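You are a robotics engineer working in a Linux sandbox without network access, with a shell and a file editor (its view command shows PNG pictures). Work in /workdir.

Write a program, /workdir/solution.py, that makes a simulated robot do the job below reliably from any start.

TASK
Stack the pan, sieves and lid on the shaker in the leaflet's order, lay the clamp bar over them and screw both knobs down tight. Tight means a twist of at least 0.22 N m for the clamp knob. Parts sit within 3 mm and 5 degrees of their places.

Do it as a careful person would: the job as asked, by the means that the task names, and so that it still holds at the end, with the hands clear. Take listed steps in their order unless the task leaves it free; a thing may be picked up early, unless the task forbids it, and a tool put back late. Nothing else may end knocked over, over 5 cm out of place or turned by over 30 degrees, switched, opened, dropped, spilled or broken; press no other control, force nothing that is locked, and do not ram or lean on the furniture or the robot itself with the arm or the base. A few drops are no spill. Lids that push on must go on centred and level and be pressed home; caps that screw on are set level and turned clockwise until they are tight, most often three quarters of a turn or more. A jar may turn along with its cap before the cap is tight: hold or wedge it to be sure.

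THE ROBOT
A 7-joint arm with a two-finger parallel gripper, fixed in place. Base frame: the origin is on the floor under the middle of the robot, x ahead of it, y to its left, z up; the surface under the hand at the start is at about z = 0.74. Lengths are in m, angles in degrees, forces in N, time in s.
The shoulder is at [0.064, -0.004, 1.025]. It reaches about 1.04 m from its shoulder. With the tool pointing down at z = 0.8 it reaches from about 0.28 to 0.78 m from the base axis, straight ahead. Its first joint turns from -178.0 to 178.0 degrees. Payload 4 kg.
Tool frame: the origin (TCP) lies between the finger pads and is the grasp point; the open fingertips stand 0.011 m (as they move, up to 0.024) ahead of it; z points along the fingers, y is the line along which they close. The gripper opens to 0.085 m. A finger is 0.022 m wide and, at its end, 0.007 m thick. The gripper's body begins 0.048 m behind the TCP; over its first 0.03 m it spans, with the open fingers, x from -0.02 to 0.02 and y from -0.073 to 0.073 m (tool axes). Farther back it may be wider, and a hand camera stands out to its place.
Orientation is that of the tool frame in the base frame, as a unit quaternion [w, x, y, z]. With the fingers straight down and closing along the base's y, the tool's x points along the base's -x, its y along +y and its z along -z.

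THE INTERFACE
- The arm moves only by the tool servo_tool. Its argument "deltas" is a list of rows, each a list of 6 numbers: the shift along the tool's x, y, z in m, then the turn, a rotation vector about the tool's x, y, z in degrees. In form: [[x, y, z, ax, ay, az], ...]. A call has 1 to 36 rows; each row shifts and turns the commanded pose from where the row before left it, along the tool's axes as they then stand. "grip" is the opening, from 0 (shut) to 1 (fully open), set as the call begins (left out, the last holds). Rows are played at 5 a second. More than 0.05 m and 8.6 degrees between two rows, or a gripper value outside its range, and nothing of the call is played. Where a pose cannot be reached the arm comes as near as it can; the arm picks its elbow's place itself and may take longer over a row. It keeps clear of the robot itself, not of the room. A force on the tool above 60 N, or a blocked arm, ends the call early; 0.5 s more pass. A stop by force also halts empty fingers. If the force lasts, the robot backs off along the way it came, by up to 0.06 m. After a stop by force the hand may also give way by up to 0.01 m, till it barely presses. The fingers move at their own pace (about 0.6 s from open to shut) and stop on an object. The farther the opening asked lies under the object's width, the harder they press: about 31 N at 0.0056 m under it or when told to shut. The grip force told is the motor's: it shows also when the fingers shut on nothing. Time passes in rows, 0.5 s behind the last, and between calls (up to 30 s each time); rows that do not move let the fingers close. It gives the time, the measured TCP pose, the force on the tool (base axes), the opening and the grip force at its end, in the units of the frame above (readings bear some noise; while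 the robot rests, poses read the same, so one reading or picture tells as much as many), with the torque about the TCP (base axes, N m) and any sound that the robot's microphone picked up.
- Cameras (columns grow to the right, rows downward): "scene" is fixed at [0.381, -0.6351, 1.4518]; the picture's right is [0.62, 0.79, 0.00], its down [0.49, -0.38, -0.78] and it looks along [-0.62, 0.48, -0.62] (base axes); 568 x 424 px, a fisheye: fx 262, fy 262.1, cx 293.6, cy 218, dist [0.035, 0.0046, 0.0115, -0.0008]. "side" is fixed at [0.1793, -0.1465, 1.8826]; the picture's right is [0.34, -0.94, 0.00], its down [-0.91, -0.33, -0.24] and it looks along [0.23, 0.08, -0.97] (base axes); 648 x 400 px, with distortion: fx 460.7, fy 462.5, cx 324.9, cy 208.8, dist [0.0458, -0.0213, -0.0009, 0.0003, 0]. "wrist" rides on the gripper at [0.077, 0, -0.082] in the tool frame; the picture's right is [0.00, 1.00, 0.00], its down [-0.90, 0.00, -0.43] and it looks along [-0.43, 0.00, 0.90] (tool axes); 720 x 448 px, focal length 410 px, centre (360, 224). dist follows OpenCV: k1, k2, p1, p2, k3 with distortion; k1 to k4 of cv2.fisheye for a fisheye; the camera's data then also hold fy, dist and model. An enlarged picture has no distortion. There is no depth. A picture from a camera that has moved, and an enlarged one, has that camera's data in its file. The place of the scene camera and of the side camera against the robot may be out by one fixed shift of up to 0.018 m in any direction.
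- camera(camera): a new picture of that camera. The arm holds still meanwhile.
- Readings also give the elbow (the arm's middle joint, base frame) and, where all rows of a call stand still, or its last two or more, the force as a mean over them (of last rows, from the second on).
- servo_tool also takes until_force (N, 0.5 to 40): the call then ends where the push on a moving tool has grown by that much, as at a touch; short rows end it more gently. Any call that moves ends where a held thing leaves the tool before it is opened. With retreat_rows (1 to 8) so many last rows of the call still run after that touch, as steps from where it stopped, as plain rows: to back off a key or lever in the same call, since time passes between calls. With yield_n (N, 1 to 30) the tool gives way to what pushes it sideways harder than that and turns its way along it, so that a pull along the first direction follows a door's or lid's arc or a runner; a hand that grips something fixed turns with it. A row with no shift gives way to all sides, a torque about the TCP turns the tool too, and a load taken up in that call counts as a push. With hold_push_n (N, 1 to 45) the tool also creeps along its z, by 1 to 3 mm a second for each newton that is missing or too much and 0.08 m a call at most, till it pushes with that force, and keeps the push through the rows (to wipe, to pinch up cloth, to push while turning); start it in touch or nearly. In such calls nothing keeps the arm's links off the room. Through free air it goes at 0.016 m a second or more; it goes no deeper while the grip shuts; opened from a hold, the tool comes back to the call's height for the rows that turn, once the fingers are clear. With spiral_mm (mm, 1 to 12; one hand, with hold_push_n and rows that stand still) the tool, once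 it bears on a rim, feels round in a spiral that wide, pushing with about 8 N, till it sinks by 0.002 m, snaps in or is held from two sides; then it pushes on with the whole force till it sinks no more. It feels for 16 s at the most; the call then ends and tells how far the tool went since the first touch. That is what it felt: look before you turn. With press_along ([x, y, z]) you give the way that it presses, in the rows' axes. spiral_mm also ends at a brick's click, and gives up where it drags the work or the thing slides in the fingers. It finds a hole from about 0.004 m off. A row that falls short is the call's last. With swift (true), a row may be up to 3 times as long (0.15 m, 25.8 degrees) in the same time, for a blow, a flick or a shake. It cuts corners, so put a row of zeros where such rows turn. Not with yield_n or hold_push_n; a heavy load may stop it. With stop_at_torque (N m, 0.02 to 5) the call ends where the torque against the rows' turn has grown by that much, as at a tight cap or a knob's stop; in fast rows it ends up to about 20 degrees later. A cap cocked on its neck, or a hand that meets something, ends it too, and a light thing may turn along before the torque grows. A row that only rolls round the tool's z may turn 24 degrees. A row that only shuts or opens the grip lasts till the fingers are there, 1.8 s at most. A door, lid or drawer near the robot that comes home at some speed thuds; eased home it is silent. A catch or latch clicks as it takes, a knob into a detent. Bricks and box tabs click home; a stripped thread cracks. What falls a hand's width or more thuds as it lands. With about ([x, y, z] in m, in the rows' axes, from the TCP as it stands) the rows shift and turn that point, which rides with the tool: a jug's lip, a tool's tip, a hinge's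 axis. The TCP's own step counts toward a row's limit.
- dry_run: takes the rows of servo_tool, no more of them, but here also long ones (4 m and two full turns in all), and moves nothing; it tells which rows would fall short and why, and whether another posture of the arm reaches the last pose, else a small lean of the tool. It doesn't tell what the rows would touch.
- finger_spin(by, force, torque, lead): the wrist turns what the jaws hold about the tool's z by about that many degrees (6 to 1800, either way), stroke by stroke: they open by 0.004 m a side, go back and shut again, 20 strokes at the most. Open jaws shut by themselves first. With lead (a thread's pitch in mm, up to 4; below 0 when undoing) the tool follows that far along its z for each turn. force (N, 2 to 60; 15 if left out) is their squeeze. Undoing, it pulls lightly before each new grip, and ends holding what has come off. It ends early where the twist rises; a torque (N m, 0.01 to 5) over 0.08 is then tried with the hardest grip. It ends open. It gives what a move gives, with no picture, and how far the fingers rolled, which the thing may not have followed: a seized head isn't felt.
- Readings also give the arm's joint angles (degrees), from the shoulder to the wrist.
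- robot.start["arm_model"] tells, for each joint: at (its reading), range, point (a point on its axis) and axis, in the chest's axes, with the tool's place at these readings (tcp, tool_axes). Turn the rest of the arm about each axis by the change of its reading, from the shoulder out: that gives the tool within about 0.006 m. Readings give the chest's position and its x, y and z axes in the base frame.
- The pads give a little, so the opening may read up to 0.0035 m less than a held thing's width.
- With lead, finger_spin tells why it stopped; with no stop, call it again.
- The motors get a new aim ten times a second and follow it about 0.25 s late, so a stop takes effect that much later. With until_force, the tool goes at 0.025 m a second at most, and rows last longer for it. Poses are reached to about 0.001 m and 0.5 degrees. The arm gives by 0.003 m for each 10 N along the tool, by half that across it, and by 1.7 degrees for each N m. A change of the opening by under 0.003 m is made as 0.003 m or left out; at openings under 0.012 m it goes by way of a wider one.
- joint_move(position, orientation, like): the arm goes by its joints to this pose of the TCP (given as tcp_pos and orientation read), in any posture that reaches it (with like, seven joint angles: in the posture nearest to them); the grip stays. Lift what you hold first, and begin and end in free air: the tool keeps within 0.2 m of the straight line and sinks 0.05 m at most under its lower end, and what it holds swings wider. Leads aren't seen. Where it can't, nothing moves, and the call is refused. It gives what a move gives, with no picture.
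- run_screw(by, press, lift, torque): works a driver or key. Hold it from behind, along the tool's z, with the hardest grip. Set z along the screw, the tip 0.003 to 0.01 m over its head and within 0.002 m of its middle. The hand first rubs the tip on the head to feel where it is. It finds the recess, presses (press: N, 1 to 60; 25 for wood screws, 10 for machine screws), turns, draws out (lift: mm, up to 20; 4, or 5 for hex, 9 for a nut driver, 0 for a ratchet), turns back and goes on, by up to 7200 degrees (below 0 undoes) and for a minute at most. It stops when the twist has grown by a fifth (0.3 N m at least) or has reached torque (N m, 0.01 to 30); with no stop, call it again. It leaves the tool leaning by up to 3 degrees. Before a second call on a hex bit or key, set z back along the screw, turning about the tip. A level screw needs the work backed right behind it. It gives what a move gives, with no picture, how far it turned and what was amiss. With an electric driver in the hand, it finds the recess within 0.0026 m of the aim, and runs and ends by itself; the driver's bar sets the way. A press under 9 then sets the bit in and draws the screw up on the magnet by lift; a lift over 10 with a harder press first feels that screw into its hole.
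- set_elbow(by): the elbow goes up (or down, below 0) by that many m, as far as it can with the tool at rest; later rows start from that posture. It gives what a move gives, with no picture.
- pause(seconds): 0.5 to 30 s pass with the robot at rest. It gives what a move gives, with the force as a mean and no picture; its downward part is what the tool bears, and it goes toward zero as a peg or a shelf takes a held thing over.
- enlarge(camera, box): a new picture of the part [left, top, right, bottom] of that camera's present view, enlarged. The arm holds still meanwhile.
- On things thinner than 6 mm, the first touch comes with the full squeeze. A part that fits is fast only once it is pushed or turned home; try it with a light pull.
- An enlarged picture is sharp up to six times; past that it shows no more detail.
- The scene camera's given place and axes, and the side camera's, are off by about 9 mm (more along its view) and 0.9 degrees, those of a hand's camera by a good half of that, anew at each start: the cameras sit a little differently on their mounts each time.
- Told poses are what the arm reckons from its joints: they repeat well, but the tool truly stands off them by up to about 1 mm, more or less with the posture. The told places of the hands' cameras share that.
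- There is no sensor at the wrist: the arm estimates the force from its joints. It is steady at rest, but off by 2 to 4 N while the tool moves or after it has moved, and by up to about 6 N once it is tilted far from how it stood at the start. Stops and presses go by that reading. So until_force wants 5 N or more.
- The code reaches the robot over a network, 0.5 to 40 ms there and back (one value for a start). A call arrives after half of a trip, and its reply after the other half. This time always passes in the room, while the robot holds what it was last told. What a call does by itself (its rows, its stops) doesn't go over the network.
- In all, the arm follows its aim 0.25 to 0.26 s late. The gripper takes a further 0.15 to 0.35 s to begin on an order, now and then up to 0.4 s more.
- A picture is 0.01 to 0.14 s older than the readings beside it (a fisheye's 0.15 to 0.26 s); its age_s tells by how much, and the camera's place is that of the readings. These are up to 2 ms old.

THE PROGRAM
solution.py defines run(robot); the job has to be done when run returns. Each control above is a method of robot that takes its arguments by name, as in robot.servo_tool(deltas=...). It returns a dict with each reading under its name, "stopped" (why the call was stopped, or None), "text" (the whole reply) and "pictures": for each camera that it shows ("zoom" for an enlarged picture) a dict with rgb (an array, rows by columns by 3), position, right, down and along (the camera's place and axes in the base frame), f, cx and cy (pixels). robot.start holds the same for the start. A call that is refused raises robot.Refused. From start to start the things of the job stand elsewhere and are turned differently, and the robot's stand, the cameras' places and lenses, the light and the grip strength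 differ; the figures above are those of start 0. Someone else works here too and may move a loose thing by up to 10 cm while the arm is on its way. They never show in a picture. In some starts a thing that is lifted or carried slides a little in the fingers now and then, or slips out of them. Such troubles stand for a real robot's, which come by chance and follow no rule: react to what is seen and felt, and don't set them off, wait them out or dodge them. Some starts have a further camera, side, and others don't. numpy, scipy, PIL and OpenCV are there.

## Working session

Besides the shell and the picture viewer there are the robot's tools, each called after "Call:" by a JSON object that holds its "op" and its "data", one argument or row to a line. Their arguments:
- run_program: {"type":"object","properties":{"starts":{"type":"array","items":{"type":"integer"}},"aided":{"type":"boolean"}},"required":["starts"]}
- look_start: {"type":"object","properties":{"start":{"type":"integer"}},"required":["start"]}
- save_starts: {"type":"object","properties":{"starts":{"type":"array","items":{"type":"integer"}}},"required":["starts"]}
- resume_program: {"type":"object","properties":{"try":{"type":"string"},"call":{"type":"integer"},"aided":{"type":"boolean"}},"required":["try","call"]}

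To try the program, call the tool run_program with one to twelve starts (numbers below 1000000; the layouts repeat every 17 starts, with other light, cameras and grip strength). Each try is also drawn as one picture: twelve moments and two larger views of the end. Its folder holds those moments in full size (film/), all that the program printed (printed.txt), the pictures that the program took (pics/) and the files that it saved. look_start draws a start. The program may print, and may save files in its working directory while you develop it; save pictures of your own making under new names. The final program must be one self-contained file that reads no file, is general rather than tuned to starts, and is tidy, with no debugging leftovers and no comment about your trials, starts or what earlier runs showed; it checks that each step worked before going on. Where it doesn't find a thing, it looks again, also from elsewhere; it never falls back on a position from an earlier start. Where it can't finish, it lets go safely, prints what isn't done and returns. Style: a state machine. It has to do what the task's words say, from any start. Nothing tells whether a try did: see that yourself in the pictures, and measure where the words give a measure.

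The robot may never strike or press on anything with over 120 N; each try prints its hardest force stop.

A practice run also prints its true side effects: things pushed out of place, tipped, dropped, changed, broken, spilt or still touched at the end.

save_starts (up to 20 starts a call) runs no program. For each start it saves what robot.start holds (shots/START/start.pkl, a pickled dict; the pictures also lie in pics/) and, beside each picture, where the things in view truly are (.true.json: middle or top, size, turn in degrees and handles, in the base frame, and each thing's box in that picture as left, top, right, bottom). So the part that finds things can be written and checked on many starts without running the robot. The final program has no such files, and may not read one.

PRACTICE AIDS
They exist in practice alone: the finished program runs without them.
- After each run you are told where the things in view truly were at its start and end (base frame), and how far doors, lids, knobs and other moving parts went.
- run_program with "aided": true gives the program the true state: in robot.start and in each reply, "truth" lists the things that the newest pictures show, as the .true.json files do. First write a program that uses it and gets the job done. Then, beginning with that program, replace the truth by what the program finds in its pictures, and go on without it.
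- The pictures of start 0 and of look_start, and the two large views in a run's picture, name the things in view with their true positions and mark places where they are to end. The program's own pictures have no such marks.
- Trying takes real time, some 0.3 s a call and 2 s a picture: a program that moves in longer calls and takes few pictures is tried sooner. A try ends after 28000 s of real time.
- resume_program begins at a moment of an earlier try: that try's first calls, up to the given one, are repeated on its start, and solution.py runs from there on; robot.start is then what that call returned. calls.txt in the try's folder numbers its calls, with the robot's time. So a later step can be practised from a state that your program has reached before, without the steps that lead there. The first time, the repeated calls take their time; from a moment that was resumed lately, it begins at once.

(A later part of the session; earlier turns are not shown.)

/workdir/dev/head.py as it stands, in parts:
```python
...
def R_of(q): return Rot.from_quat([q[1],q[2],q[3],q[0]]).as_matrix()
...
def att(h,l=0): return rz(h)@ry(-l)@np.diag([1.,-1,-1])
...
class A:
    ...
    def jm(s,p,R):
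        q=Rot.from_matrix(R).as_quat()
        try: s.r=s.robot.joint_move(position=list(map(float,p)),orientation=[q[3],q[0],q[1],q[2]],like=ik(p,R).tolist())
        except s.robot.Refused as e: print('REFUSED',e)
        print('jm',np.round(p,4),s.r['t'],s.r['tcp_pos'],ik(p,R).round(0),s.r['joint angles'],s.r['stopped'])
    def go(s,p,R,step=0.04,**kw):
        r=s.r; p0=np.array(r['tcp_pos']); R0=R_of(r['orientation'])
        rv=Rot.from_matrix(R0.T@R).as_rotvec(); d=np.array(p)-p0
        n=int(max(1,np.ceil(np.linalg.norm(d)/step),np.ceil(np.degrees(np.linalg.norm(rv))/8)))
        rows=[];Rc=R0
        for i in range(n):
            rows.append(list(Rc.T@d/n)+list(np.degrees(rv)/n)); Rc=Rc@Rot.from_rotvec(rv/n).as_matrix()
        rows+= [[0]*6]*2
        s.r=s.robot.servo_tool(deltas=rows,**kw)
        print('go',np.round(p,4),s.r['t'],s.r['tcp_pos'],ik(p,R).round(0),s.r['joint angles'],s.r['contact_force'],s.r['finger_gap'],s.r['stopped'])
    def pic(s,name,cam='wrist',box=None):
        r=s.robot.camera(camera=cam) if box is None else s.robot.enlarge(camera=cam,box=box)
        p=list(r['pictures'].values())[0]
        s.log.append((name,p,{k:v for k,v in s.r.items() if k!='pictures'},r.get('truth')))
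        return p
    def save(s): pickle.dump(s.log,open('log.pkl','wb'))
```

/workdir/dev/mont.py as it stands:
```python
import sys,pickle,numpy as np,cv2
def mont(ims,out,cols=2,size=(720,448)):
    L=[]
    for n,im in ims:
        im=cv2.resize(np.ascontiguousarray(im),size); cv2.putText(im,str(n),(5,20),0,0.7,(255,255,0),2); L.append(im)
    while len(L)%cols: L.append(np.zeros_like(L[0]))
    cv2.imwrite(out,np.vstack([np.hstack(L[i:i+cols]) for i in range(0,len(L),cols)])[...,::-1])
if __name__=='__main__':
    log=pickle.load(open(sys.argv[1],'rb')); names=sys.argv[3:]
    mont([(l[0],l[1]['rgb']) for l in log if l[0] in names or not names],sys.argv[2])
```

View /workdir/v/a.png

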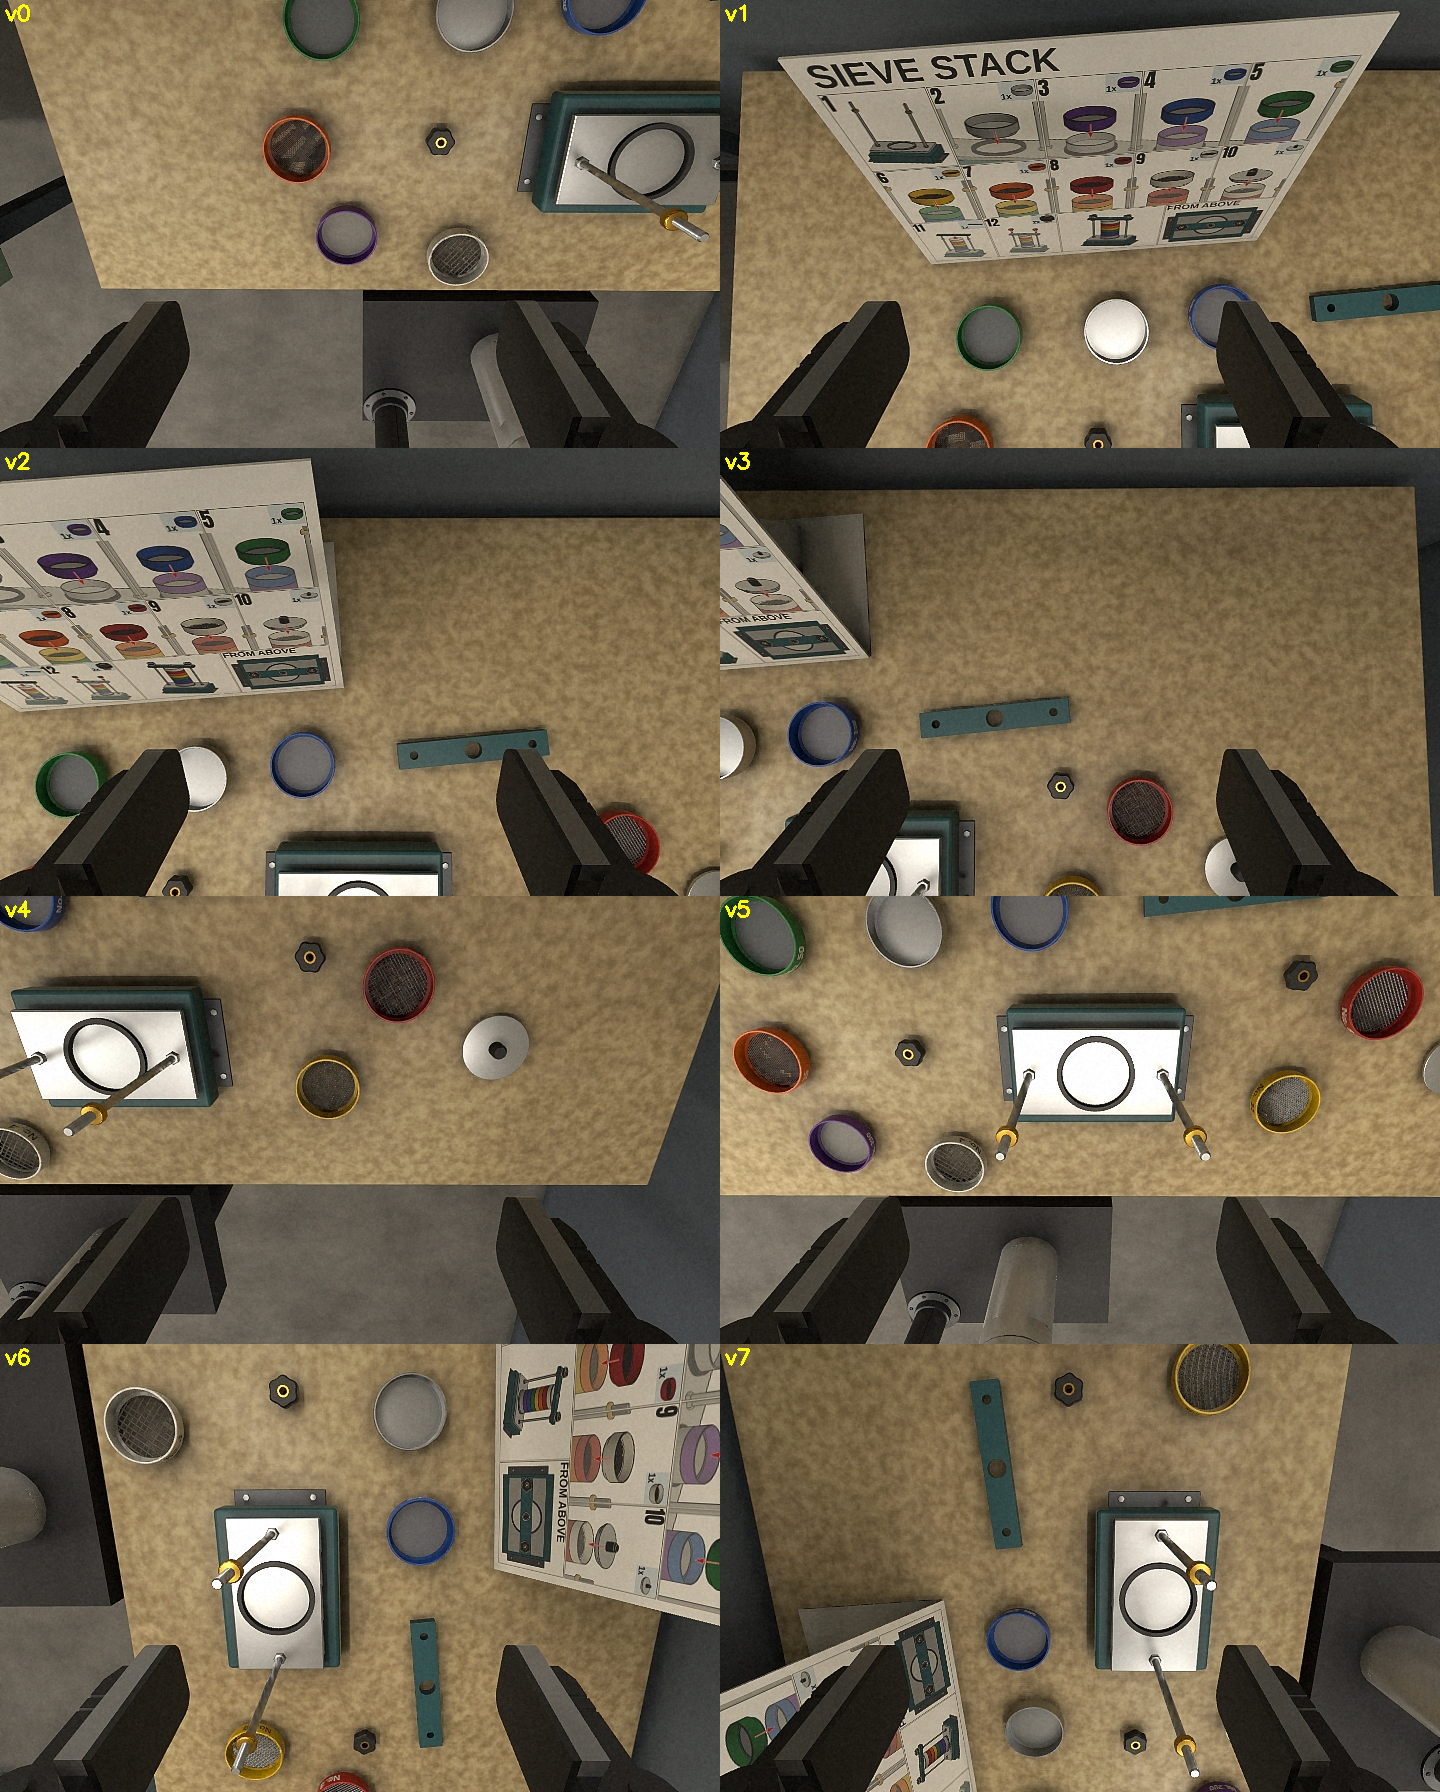

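```bash
cd /workdir; cat > dev/cal.py <<'E'
import pickle,sys,numpy as np,cv2,time
from scipy.optimize import least_squares
from scipy.spatial.transform import Rotation as Rot
sys.path.insert(0,'dev')
from head import R_of
np.set_printoptions(suppress=True,precision=4,linewidth=200)
class View:
    def __init__(s,p):
        s.rgb=p['rgb']; s.f,s.cx,s.cy=p['f'],p['cx'],p['cy']
        s.p0=np.array(p['position']); s.R0=Rot.from_matrix(np.array([p['right'],p['down'],p['along']]).T).as_matrix(); s.set(np.zeros(6))
    def set(s,m):
        s.p=s.p0+s.R0@m[:3]; s.R=s.R0@Rot.from_rotvec(m[3:6]).as_matrix()
    def proj(s,X):
        d=(np.asarray(X)-s.p)@s.R
        return np.stack([s.cx+s.f*d[...,0]/d[...,2],s.cy+s.f*d[...,1]/d[...,2]],-1)
    def ray(s,uv):
        uv=np.asarray(uv,float)
        return np.stack([(uv[...,0]-s.cx)/s.f,(uv[...,1]-s.cy)/s.f,np.ones(uv.shape[:-1])],-1)@s.R.T
    def hit(s,uv,z):
        d=s.ray(uv); return s.p+d*((z-s.p[2])/d[...,2])[...,None]
def table_mask(rgb):
    b=cv2.GaussianBlur(rgb,(0,0),1.5).astype('f4')+1
    a=np.log(b[...,0]/b[...,2]); c=np.log(b[...,0]/b[...,1])
    sel=(a>0.25)&(a<1.1)&(b[...,0]>60)
    ma,mc=np.median(a[sel]),np.median(c[sel])
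    return (abs(a-ma)<0.16)&(abs(c-mc)<0.07)&(b[...,0]>0.5*np.median(b[...,0][sel]))
def calib(views,z=0.74,verbose=True,m=None):
    res=0.0012
    xs=np.arange(0.1,1.0,res); ys=np.arange(-0.8,0.6,res)
    G=np.stack(list(np.meshgrid(xs,ys,indexing='ij'))+[np.zeros((len(xs),len(ys)))],-1)
    m=np.zeros(6) if m is None else m
    masks=[table_mask(v.rgb).astype('u1') for v in views]
    for it,S in enumerate([18,4]):
        G[...,2]=z; T=[];M=[]
        for v,mk in zip(views,masks):
            v.set(m); uv=v.proj(G).astype('f4')
            g=np.log(cv2.remap(v.rgb.astype('f4').mean(2),uv,None,cv2.INTER_CUBIC).clip(1))
            T.append(cv2.GaussianBlur(g,(0,0),1.0)-cv2.GaussianBlur(g,(0,0),5))
            M.append(cv2.erode(cv2.remap(mk,uv,None,cv2.INTER_NEAREST),np.ones((45,45)),borderValue=0))
        C=[];h=16
        for i in range(len(views)):
            for j in range(i):
                both=(M[i]&M[j])[40:-40:28,40:-40:28]; cc=[]
                for a,b in np.argwhere(both)*28+40:
                    sc=cv2.matchTemplate(T[j][a-h-S:a+h+S+1,b-h-S:b+h+S+1],T[i][a-h:a+h+1,b-h:b+h+1],cv2.TM_CCOEFF_NORMED)
                    k,l=np.unravel_index(sc.argmax(),sc.shape)
                    if sc[k,l]<0.7 or min(k,l)==0 or max(k,l)==2*S: continue
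                    dk=0.5*(sc[k-1,l]-sc[k+1,l])/(sc[k-1,l]-2*sc[k,l]+sc[k+1,l]); dl=0.5*(sc[k,l-1]-sc[k,l+1])/(sc[k,l-1]-2*sc[k,l]+sc[k,l+1])
                    cc.append([views[i].proj(G[a,b]),views[j].proj(G[a,b]+[(k+dk-S)*res,(l+dl-S)*res,0])])
                if len(cc)>3: C.append((i,j,np.array(cc)))
        def f(x,split=False):
            for v in views: v.set(x)
            r=[(views[i].hit(c[:,0],x[6])-views[j].hit(c[:,1],x[6]))[:,:2]*1000 for i,j,c in C]
            return r if split else np.concatenate(r).ravel()
        s=least_squares(f,np.r_[m,z],loss='soft_l1',f_scale=0.5,x_scale=1e-3)
        m,z=s.x[:6],s.x[6]; r=f(s.x)
        if verbose: print(len(r)//2,'t mm',m[:3]*1000,'rot deg',np.degrees(m[3:]),'z',round(z,5),'rms',np.sqrt(np.mean(r**2)).round(3),np.median(abs(r)).round(3))
    if verbose>1:
        for (i,j,c),r in zip(C,f(s.x,True)): print(i,j,len(c),np.median(r,0).round(2),r.std(0).round(2))
    return m,z,C
if __name__=='__main__':
    log=pickle.load(open(sys.argv[1],'rb'))
    for n,p,r,t in log[:3]:
        v=View(p); R=R_of(r['orientation']); print(R.T@(v.p-r['tcp_pos']),(R.T@v.R).ravel(),v.f)
    t=time.time(); calib([View(l[1]) for l in log],verbose=2); print(time.time()-t)
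E
python3 dev/cal.py runs/006_start2/log.pkl
```

```text
[ 0.0768  0.     -0.0814] [-0.0009 -0.9032 -0.4292  1.     -0.0006 -0.0007  0.0004 -0.4292  0.9032] 409.6
[ 0.0769  0.0001 -0.0815] [-0.0013 -0.9025 -0.4306  1.     -0.001  -0.001   0.0005 -0.4306  0.9025] 409.6
[ 0.0771  0.     -0.0814] [-0.0015 -0.9025 -0.4307  1.     -0.0015 -0.0005 -0.0002 -0.4307  0.9025] 409.6
976 t mm [6.174  3.061  4.8703] rot deg [ 0.1474 -0.3467  0.027 ] z 0.74177 rms 0.339 0.215
989 t mm [6.1759 2.9205 4.897 ] rot deg [ 0.1336 -0.345   0.0251] z 0.74173 rms 0.352 0.212
1 0 31 [0.17 0.53] [0.17 0.28]
2 0 42 [0.23 0.25] [0.58 0.38]
2 1 8 [-0.17 -0.09] [0.2  0.04]
3 0 33 [-0.23 -0.19] [0.21 0.15]
3 2 27 [-0.26 -0.15] [0.16 0.15]
4 0 28 [ 0.   -0.18] [0.18 0.25]
4 2 27 [-0.03 -0.15] [0.15 0.22]
4 3 99 [ 0.24 -0.  ] [0.12 0.18]
5 0 6 [ 0.18 -0.24] [0.18 0.09]
5 1 13 [0.27 0.45] [0.16 0.23]
5 2 6 [ 0.58 -0.23] [0.17 0.34]
5 3 9 [ 0.65 -0.11] [0.12 0.36]
5 4 23 [ 0.37 -0.33] [0.17 0.18]
6 0 20 [-0.22  0.47] [0.21 0.23]
6 1 42 [-0.31  0.45] [0.18 0.21]
6 2 18 [-0.05  0.36] [0.64 0.38]
6 3 11 [0.1  0.27] [0.51 0.29]
6 4 13 [-0.17  0.03] [0.17 0.27]
6 5 49 [-0.65  0.11] [0.21 0.25]
7 0 17 [-0.13  0.28] [0.15 0.19]
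7 1 22 [-0.08  0.07] [0.15 0.14]
7 2 15 [-0.04  0.15] [0.44 0.32]
7 3 25 [0.07 0.53] [0.25 0.29]
7 4 26 [-0.17  0.38] [0.16 0.4 ]
7 5 24 [-0.3  -0.01] [0.24 0.42]
7 6 34 [ 0.2  -0.25] [0.15 0.23]
8 0 37 [0.02 0.18] [0.19 0.19]
8 1 22 [0.02 0.21] [0.15 0.32]
8 2 37 [-0.1   0.04] [0.34 0.23]
8 3 57 [0.05 0.29] [0.25 0.19]
8 4 58 [-0.19  0.22] [0.2  0.19]
8 5 35 [-0.2   0.17] [0.17 0.25]
8 6 38 [ 0.26 -0.05] [0.16 0.22]
8 7 37 [ 0.08 -0.05] [0.14 0.31]
1.7185437679290771
```

```bash
cd /workdir; sed -i "s/^        print('go'/        s.say('go'/; s/^        print('jm'/        s.say('jm'/" dev/head.py; cat >> dev/head.py <<'E'
    def say(s,*a): print(*a,file=open('out.txt','a'))
    def grip(s,g):
        s.r=s.robot.servo_tool(deltas=[[0]*6]*3,grip=g); s.say('grip',s.r['t'],s.r['tcp_pos'],s.r['finger_gap'],s.r['grip_force'],s.r['contact_force'],s.r['stopped'])
E
cat dev/head.py > solution.py; cat >> solution.py <<'E'
def fish(p,X):
    d=np.array(X)-p['position']; x,y,z=d@p['right'],d@p['down'],d@p['along']; r=np.hypot(x,y); th=np.arctan2(r,z); k=p['dist']
    td=th*(1+k[0]*th**2+k[1]*th**4+k[2]*th**6+k[3]*th**8)
    return p['cx']+p['f']*td*x/r,p['cy']+p['f']*td*y/r
def run(robot):
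    a=A(robot); sc=robot.start['pictures']['scene']
    a.jm((0.4,-0.35,1.1),att(0))
    def show(name,p,R,g,off,top):
        a.go(np.array(p)+[0,0,0.07],R,grip=g); a.pic(name+'0')
        a.go(p,R,step=0.02); a.pic(name+'1'); a.grip(0); a.go(np.array(p)+[0,0,0.06],R,step=0.02); a.pic(name+'2')
        a.go([0.4,-0.33,1.1],R)
        v=np.array([-0.45,0.75,-0.48]); v/=np.linalg.norm(v)
        c=sc['position']+0.24*v
        z=np.array([0,0,-1.])-v*(-v[2]); z/=np.linalg.norm(z)
        z=z*np.cos(0.1)-v*np.sin(0.1)
        x=np.cross(np.cross(z,v),z); x/=np.linalg.norm(x)
        R2=np.array([x,np.cross(z,x),z]).T
        a.go(c-R2@off,R2); u,w=fish(sc,c); a.pic(name+'3','scene',box=[int(u-64),int(w-48),int(u+64),int(w+48)])
        a.go([0.4,-0.33,1.1],R); a.go(np.array(p)+[0,0,0.06],R); a.go(p,R,step=0.02); a.grip(g); a.go(np.array(p)+[0,0,0.1],R)
    show('sieve',(0.338,-0.342-0.039,0.776),att(0),0.3,np.array([0,-0.039,0.024]),0)
    show('lid',(0.386,-0.548,0.775),att(0),0.5,np.array([0,0,0.03]),0)
    show('knob',(0.491,-0.328,0.772),att(-4+30),0.6,np.array([0,0,0.025]),0)
    a.go((0.575,-0.244,0.9),att(-84))
    p=np.array((0.575,-0.244,0.764)); R=att(-84)
    a.go(p+[0,0,0.07],R,grip=0.65); a.pic('bar0'); a.go(p,R,step=0.02); a.grip(0); a.go(p+[0,0,0.06],R,step=0.02); a.pic('bar2')
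    a.go(p,R,step=0.02); a.grip(0.65); a.go(p+[0,0,0.1],R)
    a.save()
E
```

```text
(no output)
```

Call:
{"op": "run_program", "data": {
  "starts": [2],
  "aided": true
}}

```text
start 2: the program ran to its end; ended at 98 s after 56 calls; force stops 0; side effects: none; picture: runs/007_start2/film.png
truly, at the start (base frame, m): catch pan middle [0.541, 0.102, 0.752], turned -74.0 degrees; purple sieve middle [0.277, 0.237, 0.752], turned 176.0 degrees; blue sieve middle [0.557, -0.031, 0.752], turned 176.0 degrees; green sieve middle [0.532, 0.259, 0.752], turned -43.0 degrees; yellow sieve middle [0.338, -0.342, 0.752], turned 172.0 degrees; orange sieve middle [0.393, 0.295, 0.752], turned 133.0 degrees; red sieve middle [0.46, -0.426, 0.752], turned -149.0 degrees; white sieve middle [0.245, 0.088, 0.752], turned -127.0 degrees; sieve lid middle [0.386, -0.548, 0.754], turned 111.0 degrees; clamp bar middle [0.575, -0.244, 0.746], turned 96.0 degrees; clamp knob middle [0.491, -0.328, 0.75], turned 86.0 degrees; clamp knob middle [0.403, 0.124, 0.75], turned 89.0 degrees; leaflet middle [0.733, 0.136, 0.873], turned -86.0 degrees
truly, at the end (base frame, m): catch pan middle [0.541, 0.102, 0.752], turned -74.0 degrees; purple sieve middle [0.277, 0.237, 0.752], turned 176.0 degrees; blue sieve middle [0.557, -0.031, 0.752], turned 176.0 degrees; green sieve middle [0.532, 0.259, 0.752], turned -43.0 degrees; yellow sieve middle [0.34, -0.344, 0.752], turned 170.0 degrees; orange sieve middle [0.393, 0.295, 0.752], turned 133.0 degrees; red sieve middle [0.46, -0.426, 0.752], turned -149.0 degrees; white sieve middle [0.245, 0.088, 0.752], turned -127.0 degrees; sieve lid middle [0.386, -0.548, 0.754], turned 108.0 degrees; clamp bar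 middle [0.577, -0.243, 0.746], turned 96.0 degrees; clamp knob middle [0.492, -0.328, 0.75], turned 86.0 degrees; clamp knob middle [0.403, 0.124, 0.75], turned 89.0 degrees; leaflet middle [0.733, 0.136, 0.873], turned -86.0 degrees
```

```bash
cd /workdir; d=$(ls -d runs/*start2|tail -1); grep grip $d/out.txt; grep -v None $d/out.txt; python3 dev/mont.py $d/log.pkl v/a.png sieve2 sieve3 lid2 lid3 knob2 knob3 bar0 bar2
```

```text
grip 11.9 [0.3385, -0.3807, 0.777] 0.0035 25.6 [1.1, -0.2, 1.5] None
grip 30.8 [0.3384, -0.3815, 0.7761] 0.0261 0.1 [0.7, -0.9, 0.3] None
grip 37.9 [0.3863, -0.5482, 0.7758] 0.0179 29.3 [1.0, 0.9, 0.0] None
grip 56.4 [0.3861, -0.5483, 0.7749] 0.0429 0.1 [1.9, -1.9, -0.6] None
grip 63.7 [0.4907, -0.3282, 0.7721] 0.0296 30.1 [1.1, -0.3, -0.3] None
grip 81.1 [0.4913, -0.3279, 0.7714] 0.0515 0.1 [0.1, -0.2, -2.0] None
grip 91.1 [0.5753, -0.2444, 0.7647] 0.032 29.8 [0.9, -1.2, 0.0] None
grip 96.0 [0.5755, -0.2435, 0.7639] 0.0558 0.0 [0.8, -0.3, 1.2] None
```

View /workdir/v/a.png

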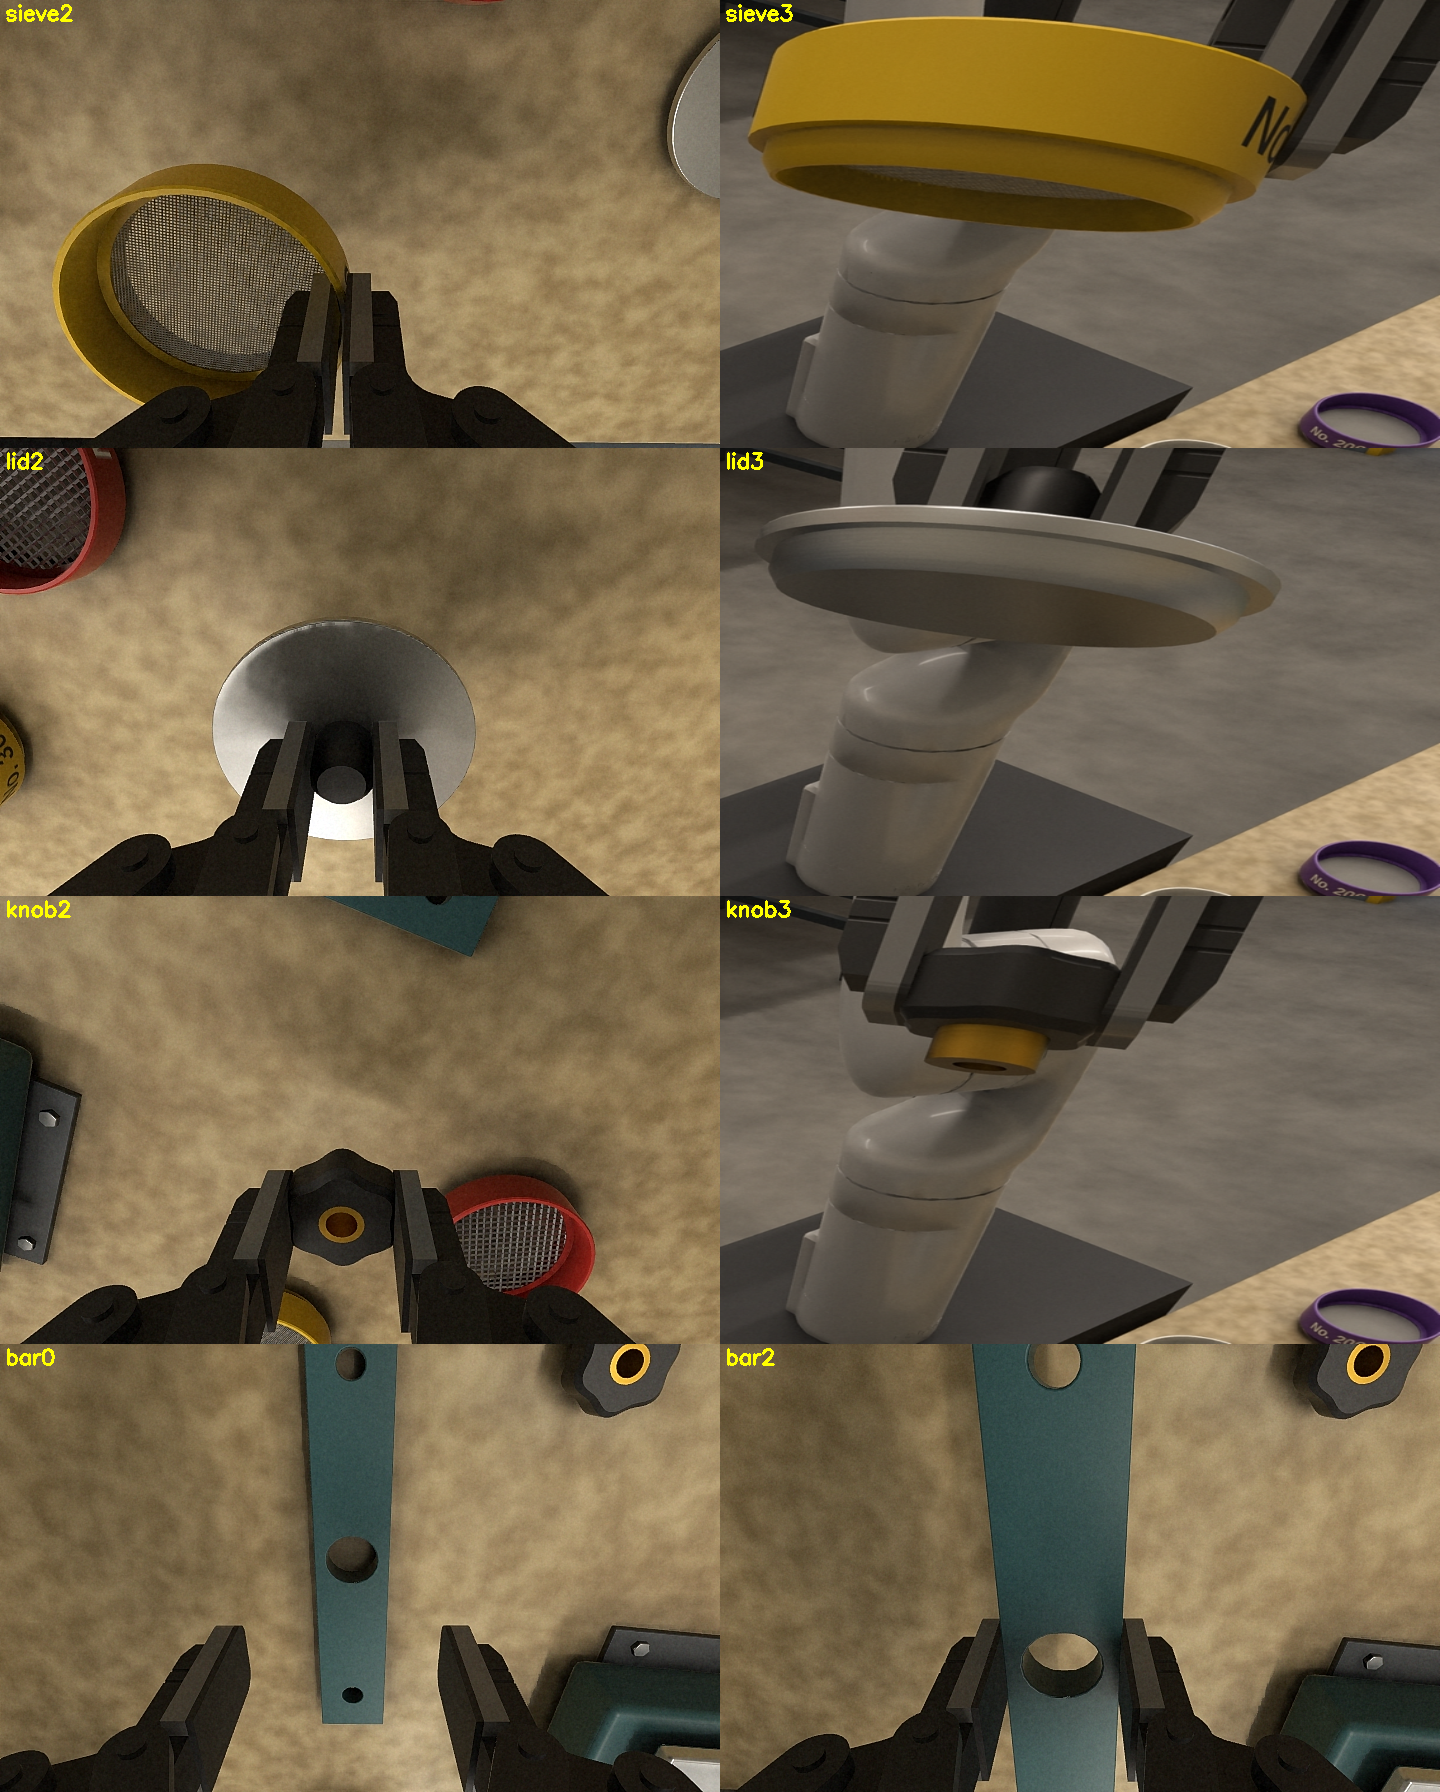

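```bash
cd /workdir; cat > dev/meas.py <<'E'
from cal import *
from scipy.ndimage import map_coordinates
def circ(c,r,n=72,R=np.eye(3)):
    a=np.arange(n)*2*np.pi/n; e=np.stack([np.cos(a),np.sin(a),0*a],1)@R.T; t=np.stack([-np.sin(a),np.cos(a),0*a],1)@R.T
    return np.asarray(c)+r*e,t,e
def edges(v,P,T,S):
    if not hasattr(v,'g'): v.g=cv2.GaussianBlur(np.sqrt(v.rgb.astype('f4')),(0,0),0.7)
    u=v.proj(P); t=v.proj(P+T*1e-4)-u; t/=np.linalg.norm(t,axis=1)[:,None]; n=np.stack([t[:,1],-t[:,0]],1)
    s=np.arange(-S-1,S+1.01,0.25)
    pr=sum(cv2.remap(v.g,(u[:,None]+s[None,:,None]*n[:,None]+k*t[:,None]).astype('f4'),None,cv2.INTER_CUBIC,borderMode=cv2.BORDER_REPLICATE) for k in(-1.5,0,1.5))/3
    g=np.linalg.norm(pr[:,4:]-pr[:,:-4],axis=2); s=s[2:-2]
    k=g[:,1:-1].argmax(1)+1; i=np.arange(len(k)); a,b,c=g[i,k-1],g[i,k],g[i,k+1]
    ok=(b>=a)&(b>=c)&(b>0.25)&(u[:,0]>2)&(u[:,0]<717)&(u[:,1]>2)&(u[:,1]<445)
    d=s[k]+0.25*0.5*(a-c)/np.minimum(a-2*b+c,-1e-6)
    return u+d[:,None]*n,n,ok
def fit(views,model,x,S=(4,2,1.5)):
    x=np.array(x,float)
    for s in S:
        obs=[]
        for v in views:
            P,T,vis=model(x,v); e,n,ok=edges(v,P,T,s); obs.append((e,n,ok&vis))
        def f(x): return np.concatenate([(((v.proj(model(x,v)[0])-e)*n).sum(1))[ok] for v,(e,n,ok) in zip(views,obs)])
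        r=least_squares(f,x,loss='cauchy',f_scale=0.4,x_scale=1e-3); x=r.x
    print('fit',x*1000,'n',len(r.fun),'med',np.median(abs(r.fun)).round(2))
    return x
def draw(v,Ps,box,k=3):
    im=cv2.resize(v.rgb[box[1]:box[3],box[0]:box[2]],None,fx=k,fy=k,interpolation=cv2.INTER_CUBIC)
    for P in Ps:
        for u in v.proj(P): cv2.circle(im,tuple(np.round((u-box[:2]+0.5)*k-0.5).astype(int)),1,(255,0,255),-1)
    return im
def tri(obs):
    A=np.zeros((3,3));b=np.zeros(3)
    for v,uv in obs:
        d=v.ray(uv); d/=np.linalg.norm(d); M=np.eye(3)-np.outer(d,d); A+=M; b+=M@v.p
    return np.linalg.solve(A,b)
def load(path,m=None):
    log=pickle.load(open(path,'rb')); V={}
    for l in log:
        if 'dist' in l[1]: continue
        v=View(l[1]); v.r=l[2]; v.truth=l[3]
        if m is not None: v.set(m)
        V[l[0]]=v
    return V
E
cd dev; cat > t1.py <<'E'
from meas import *
V=load('../runs/006_start2/log.pkl'); m,z,_=calib(list(V.values())); np.save('m2.npy',m)
for v in V.values(): v.set(m)
print('tipL',tri([(V['v5'],(281,260)),(V['v6'],(217,240)),(V['v7'],(474,428)),(V['v0'],(703,236))]))
print('tipR',tri([(V['v5'],(485,260)),(V['v6'],(237,423)),(V['v7'],(491,241)),(V['v4'],(68,236))]))
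print('colL',tri([(V['v5'],(286,242)),(V['v6'],(229,231)),(V['v7'],(467,403))]))
print('footL',tri([(V['v5'],(310,178)),(V['v6'],(272,190)),(V['v7'],(436,317))]))
c=tri([(V['v5'],(376,178)),(V['v6'],(275,253)),(V['v7'],(438,256))]); print(c)
vs=[V[k] for k in('v4','v5','v6','v7')]
def ring(sign):
    def model(x,v):
        P,T,e=circ(x[:3],x[3]); return P,T,sign*((v.p-P)*e).sum(1)<0
    return model
print('top outer'); fit(vs,ring(1),np.r_[c,0.045])
print('top inner'); fit(vs,ring(-1),np.r_[c,0.039])
print('bot outer'); fit(vs,ring(-1),np.r_[c-[0,0,0.004],0.045])
print('bot inner'); fit(vs,ring(1),np.r_[c-[0,0,0.004],0.038])
for nm,pts in dict(plate=[[(V['v6'],(226,173)),(V['v7'],(488,325))],[(V['v6'],(321,174)),(V['v7'],(395,326))],[(V['v6'],(322,323)),(V['v7'],(395,177))]],
   body=[[(V['v6'],(214,166)),(V['v7'],(498,323))],[(V['v6'],(348,166)),(V['v7'],(376,324))]],flange=[[(V['v6'],(234,146)),(V['v0'],(517,191))],[(V['v6'],(325,146)),(V['v0'],(533,104))]],
   leaflet=[[(V['v1'],(536,240)),(V['v2'],(343,239)),(V['v6'],(494,225))],[(V['v1'],(678,12)),(V['v2'],(311,11))],[(V['v1'],(211,263)),(V['v2'],(20,263))]]).items():
    for o in pts: print(nm,tri(o))
W=load('../runs/007_start2/log.pkl',m)
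for k in ['sieve0','sieve1']:
    v=W[k]
    def mdl(x,v):
        P,T,e=circ([x[0],x[1],0.765+z-0.74],x[2]); return P,T,(e[:,1]>-0.3)
    fit([v],mdl,[0.338,-0.342,0.0405]); fit([v],mdl,[0.338,-0.342,0.038])
def mdl(x,v):
    P,T,e=circ(x[:3],x[3]); return P,T,(e[:,1]>-0.3)
vs=[W['sieve0'],W['sieve1'],V['v4'],V['v5']]
fit(vs,mdl,[0.338,-0.342,0.7667,0.0405],S=(2,1.5,1));fit(vs,mdl,[0.338,-0.342,0.7667,0.038],S=(2,1.5,1)); fit(vs,mdl,[0.338,-0.342,0.749,0.033],S=(4,2,1.5,1))
def mdl(x,v):
    P,T,e=circ(np.r_[x[:3]],0.0405); return P,T,(e[:,1]>-0.3)&(((v.p-P)*e).sum(1)>0)
fit(vs,mdl,[0.338,-0.342,0.748],S=(4,2,1.5))
E
python3 t1.py
```

```text
976 t mm [6.174  3.061  4.8703] rot deg [ 0.1474 -0.3467  0.027 ] z 0.74177 rms 0.339 0.215
989 t mm [6.1759 2.9205 4.897 ] rot deg [ 0.1336 -0.345   0.0251] z 0.74173 rms 0.352 0.212
tipL [ 0.3893 -0.0259  0.9793]
tipR [ 0.3887 -0.1747  0.9784]
colL [ 0.3891 -0.0266  0.9533]
footL [ 0.3891 -0.026   0.8032]
[ 0.3879 -0.0999  0.7985]
top outer
fit [ 388.7742 -100.2     803.2422   43.8271] n 164 med 0.12
top inner
fit [ 388.8574 -100.1471  800.8407   37.2773] n 126 med 0.09
bot outer
fit [ 388.8906 -100.2054  797.5236   43.5797] n 119 med 0.09
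bot inner
fit [ 388.6436 -100.1718  797.4278   37.695 ] n 159 med 0.11
plate [ 0.3295 -0.0092  0.7913]
plate [ 0.4386 -0.0096  0.7964]
plate [ 0.4384 -0.1895  0.7966]
body [ 0.3118 -0.0034  0.7759]
body [ 0.4642 -0.0032  0.7805]
flange [0.3339 0.0166 0.7432]
flange [0.4429 0.0162 0.745 ]
leaflet [ 0.6512 -0.081   0.7479]
leaflet [ 0.8027 -0.0709  1.0037]
leaflet [0.6208 0.3381 0.7429]
fit [ 337.8951 -341.8021   38.3595] n 34 med 0.26
fit [ 337.0317 -341.8497   37.6727] n 38 med 0.07
fit [ 337.899  -342.821    39.4552] n 31 med 0.17
fit [ 337.4477 -342.4011   37.5965] n 38 med 0.12
fit [ 338.161  -341.8188  768.0971   38.6299] n 124 med 0.42
fit [ 337.2143 -342.6431  765.7499   38.8571] n 149 med 0.31
fit [ 336.4807 -340.975   749.221    33.3541] n 150 med 0.37
fit [ 335.0541 -344.7661  746.2461] n 52 med 0.41
```

```bash
cd /workdir/dev; cat > t2.py <<'E'
from meas import *
m=np.load('m2.npy')
W=load('../runs/007_start2/log.pkl',m)
c=np.array([0.3377,-0.3422,0.7667])
ims=[]
for k,box in [('sieve0',[140,70,380,250]),('sieve1',[40,150,360,390])]:
    v=W[k]
    im=draw(v,[circ(c,0.0405,36)[0],circ(c,0.038,36)[0],circ(c-[0,0,0.019],0.0405,36)[0],circ(c-[0,0,0.018],0.033,36)[0]],box,k=720/(box[2]-box[0]))
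    ims.append(im[:540,:720])
cv2.imwrite('../v/a.png',np.hstack(ims)[...,::-1])
E
python3 t2.py
```

```text
(no output)
```

View /workdir/v/a.png

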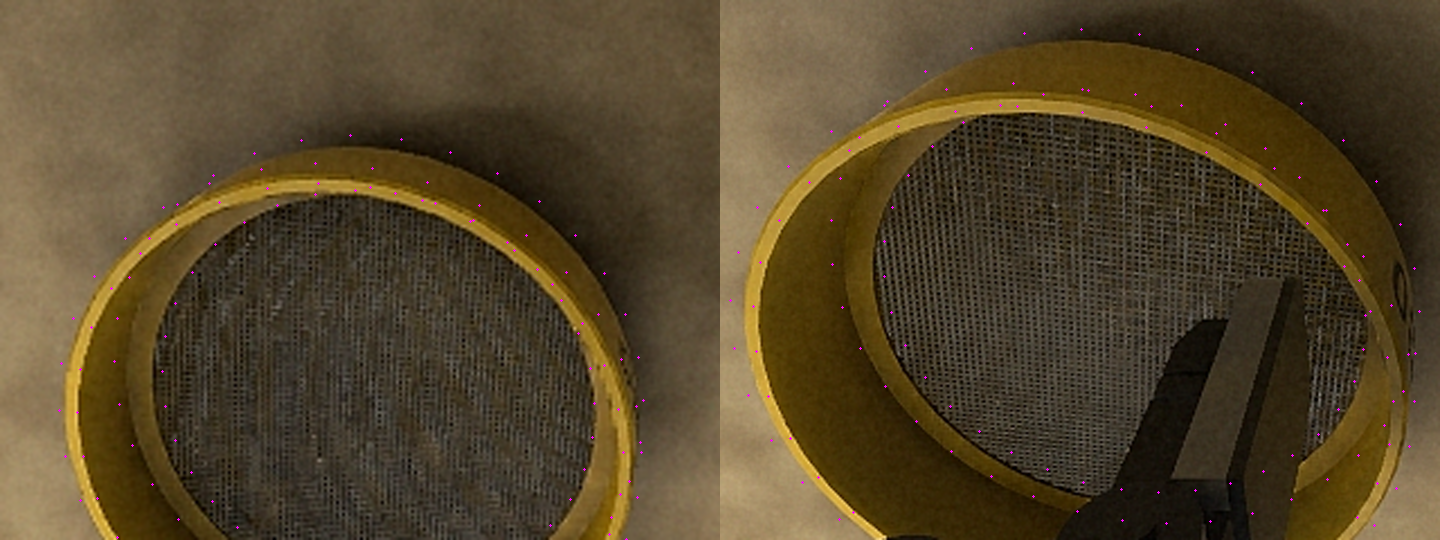

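```bash
cd /workdir/dev; cat > t3.py <<'E'
from meas import *
V=load('../runs/006_start2/log.pkl'); views=list(V.values()); m,z,C=calib(views)
def run(free):
    def und(uv,x):
        d=(uv-[360,224])/409.6; r2=(d**2).sum(-1,keepdims=True)
        return d*(1+x[7]+x[8]*r2)*409.6+[360,224]+x[9:11]*400
    def f(y):
        x=np.zeros(11); x[free]=y
        for v in views: v.set(x)
        return np.concatenate([(views[i].hit(und(c[:,0],x),x[6])-views[j].hit(und(c[:,1],x),x[6]))[:,:2]*1000 for i,j,c in C]).ravel()
    s=least_squares(f,np.r_[m,z,0,0,0,0][free],loss='soft_l1',f_scale=0.5,x_scale=1e-3); print(s.x*1000,np.sqrt(np.mean(s.fun**2)))
run(list(range(7)));run(list(range(8)));run(list(range(9)));run(list(range(11)))
W=load('../runs/007_start2/log.pkl',m)
v0,v1=W['sieve0'],W['sieve1']
print(v0.p,v1.p)
def mk(r,dz,side):
    def mdl(x,v):
        P,T,e=circ(x[:3]-[0,0,dz],r); f=((v.p-P)*e).sum(1)
        return P,T,(e[:,1]>-0.5)&(side*f>=0)
    return mdl
def both(x,v):
    a=[mk(x[3],0,0)(x,v),mk(x[4],0,0)(x,v),mk(x[5],x[6],1)(x,v),mk(x[7],x[8],-1)(x,v)]
    return [np.concatenate(q) for q in zip(*a)]
x=fit([v0,v1],both,[0.337,-0.3422,0.764,0.0397,0.0376,0.04,0.019,0.033,0.018],S=(3,2,1.5,1))
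x=fit([v0,v1,V['v4'],V['v5'],V['v7']],both,x,S=(2,1.5,1))
ims=[]
for k,box in [('sieve0',[140,70,380,250]),('sieve1',[40,150,360,390])]:
    v=W[k]; P,T,vis=both(x,v)
    ims.append(draw(v,[P[vis]],box,k=720/(box[2]-box[0]))[:540,:720])
cv2.imwrite('../v/a.png',np.hstack(ims)[...,::-1])
E
python3 t3.py
```

```text
976 t mm [6.174  3.061  4.8703] rot deg [ 0.1474 -0.3467  0.027 ] z 0.74177 rms 0.339 0.215
989 t mm [6.1759 2.9205 4.897 ] rot deg [ 0.1336 -0.345   0.0251] z 0.74173 rms 0.352 0.212
[  6.1759   2.9205   4.897    2.3312  -6.0209   0.4376 741.7298] 0.35231051481021797
[  6.2033   2.4689   2.5169   1.5632  -6.0353   0.4461 741.4377  -5.0164] 0.3461899069461217
[  6.2069   2.4736   2.5322   1.5703  -6.0414   0.4474 741.4431  -5.0032   0.07  ] 0.3462090188942282
[  6.6505   2.3677   2.7204   1.8104  -5.9006   0.4076 741.4809  -4.6112   0.0361  -1.0424   0.485 ] 0.3442834665170016
[ 0.4101 -0.3866  0.9231] [ 0.4109 -0.3872  0.8549]
fit [ 337.0231 -341.1852  764.8759   38.7951   37.3618   39.0878   19.2982   31.9836   18.1567] n 217 med 0.38
fit [ 338.0052 -342.8092  767.4182   38.7458   37.3743   38.9384   18.5061   33.5955   21.0407] n 552 med 0.5
```

View /workdir/v/a.png

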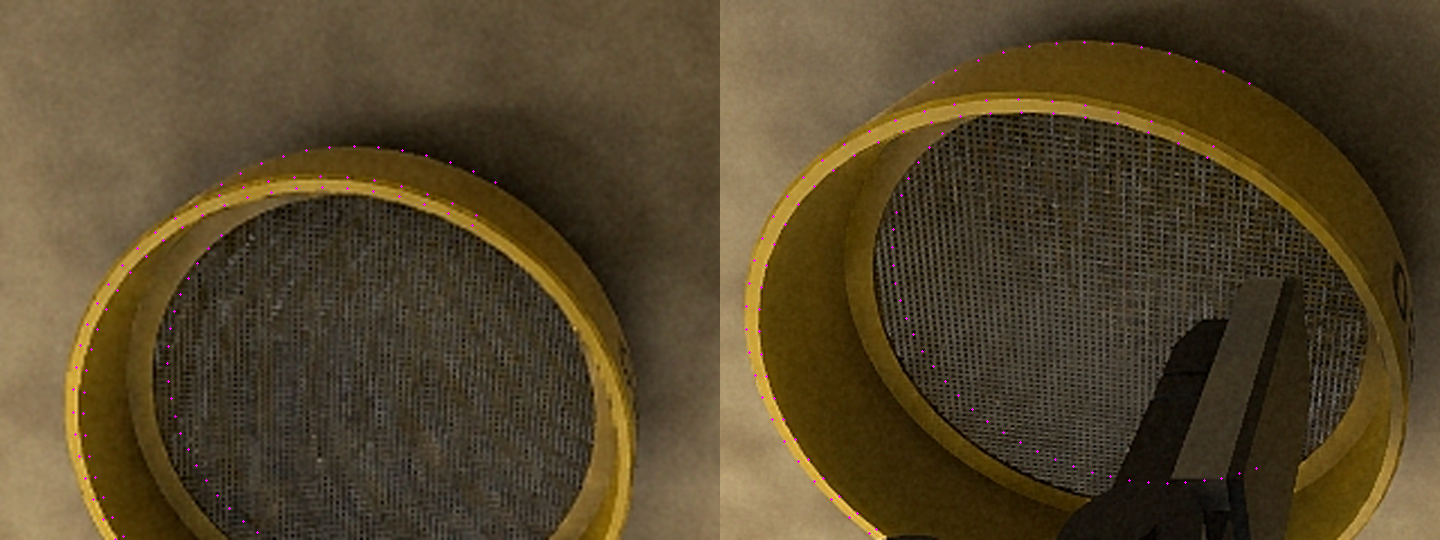

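```bash
cd /workdir; cat dev/head.py > solution.py; cat >> solution.py <<'E'
def run(robot):
    a=A(robot)
    a.jm((0.5,-0.3,1.05),att(-84))
    p=np.array((0.575,-0.244,0.764)); R=att(-84)
    a.go(p+[0,0,0.07],R,grip=0.65); a.go(p,R,step=0.02); a.grip(0); a.go(p+[0,0,0.28],R,step=0.03)
    R=att(-90.2); c=np.array([0.3888,-0.1002,0])
    a.go(c+[0,0,1.015],R); a.go(c+[0,0,1.012],R); a.pic('barhover')
    a.go(c+[0,0,0.965],R,step=0.005,until_force=8); a.say(a.r['text']); a.pic('bardown')
    a.go(np.array(a.r['tcp_pos']),R); a.say(a.r['text'])
    a.grip(0.6); a.go(c+[0,0,1.06],R); a.pic('baroff')
    p=np.array((0.491,-0.328,0.772)); R=att(26)
    a.go(p+[0,0,0.28],R); a.go(p+[0,0,0.05],R); a.go(p,R,step=0.02); a.grip(0); a.go(p+[0,0,0.28],R,step=0.03)
    c=np.array([0.3885,-0.1752,0]); R=att(0)
    a.go(c+[0,0,1.03],R); a.go(c+[0,0,1.025],R); a.pic('knobhover')
    a.go(c+[0,0,0.99],R,step=0.003,until_force=6); a.say(a.r['text']); a.pic('knobdown')
    a.r=robot.pause(seconds=0.5); a.say(a.r['text'])
    for i in range(3):
        a.r=robot.finger_spin(by=720,force=20,torque=0.3,lead=1.25); a.say(a.r['text']); a.pic(f'spin{i}')
    a.go(np.array(a.r['tcp_pos'])+[0,0,0.06],R_of(a.r['orientation'])); a.pic('end')
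    a.save()
E
```

```text
(no output)
```

Call:
{"op": "run_program", "data": {
  "starts": [2],
  "aided": true
}}

```text
start 2: the program ran to its end; ended at 224 s after 33 calls; force stops 0; side effects: none; picture: runs/008_start2/film.png
truly, at the start (base frame, m): catch pan middle [0.541, 0.102, 0.752], turned -74.0 degrees; purple sieve middle [0.277, 0.237, 0.752], turned 176.0 degrees; blue sieve middle [0.557, -0.031, 0.752], turned 176.0 degrees; green sieve middle [0.532, 0.259, 0.752], turned -43.0 degrees; yellow sieve middle [0.338, -0.342, 0.752], turned 172.0 degrees; orange sieve middle [0.393, 0.295, 0.752], turned 133.0 degrees; red sieve middle [0.46, -0.426, 0.752], turned -149.0 degrees; white sieve middle [0.245, 0.088, 0.752], turned -127.0 degrees; sieve lid middle [0.386, -0.548, 0.754], turned 111.0 degrees; clamp bar middle [0.575, -0.244, 0.746], turned 96.0 degrees; clamp knob middle [0.491, -0.328, 0.75], turned 86.0 degrees; clamp knob middle [0.403, 0.124, 0.75], turned 89.0 degrees; leaflet middle [0.733, 0.136, 0.873], turned -86.0 degrees
truly, at the end (base frame, m): catch pan middle [0.541, 0.102, 0.752], turned -74.0 degrees; purple sieve middle [0.277, 0.237, 0.752], turned 176.0 degrees; blue sieve middle [0.557, -0.031, 0.752], turned 176.0 degrees; green sieve middle [0.532, 0.259, 0.752], turned -43.0 degrees; yellow sieve middle [0.338, -0.342, 0.752], turned 172.0 degrees; orange sieve middle [0.393, 0.295, 0.752], turned 133.0 degrees; red sieve middle [0.46, -0.426, 0.752], turned -149.0 degrees; white sieve middle [0.245, 0.088, 0.752], turned -127.0 degrees; sieve lid middle [0.386, -0.548, 0.754], turned 111.0 degrees; clamp bar middle [0.389, -0.1, 0.957], turned 90.0 degrees; clamp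 knob middle [0.39, -0.175, 0.973], turned 60.0 degrees; clamp knob middle [0.403, 0.124, 0.75], turned 89.0 degrees
```

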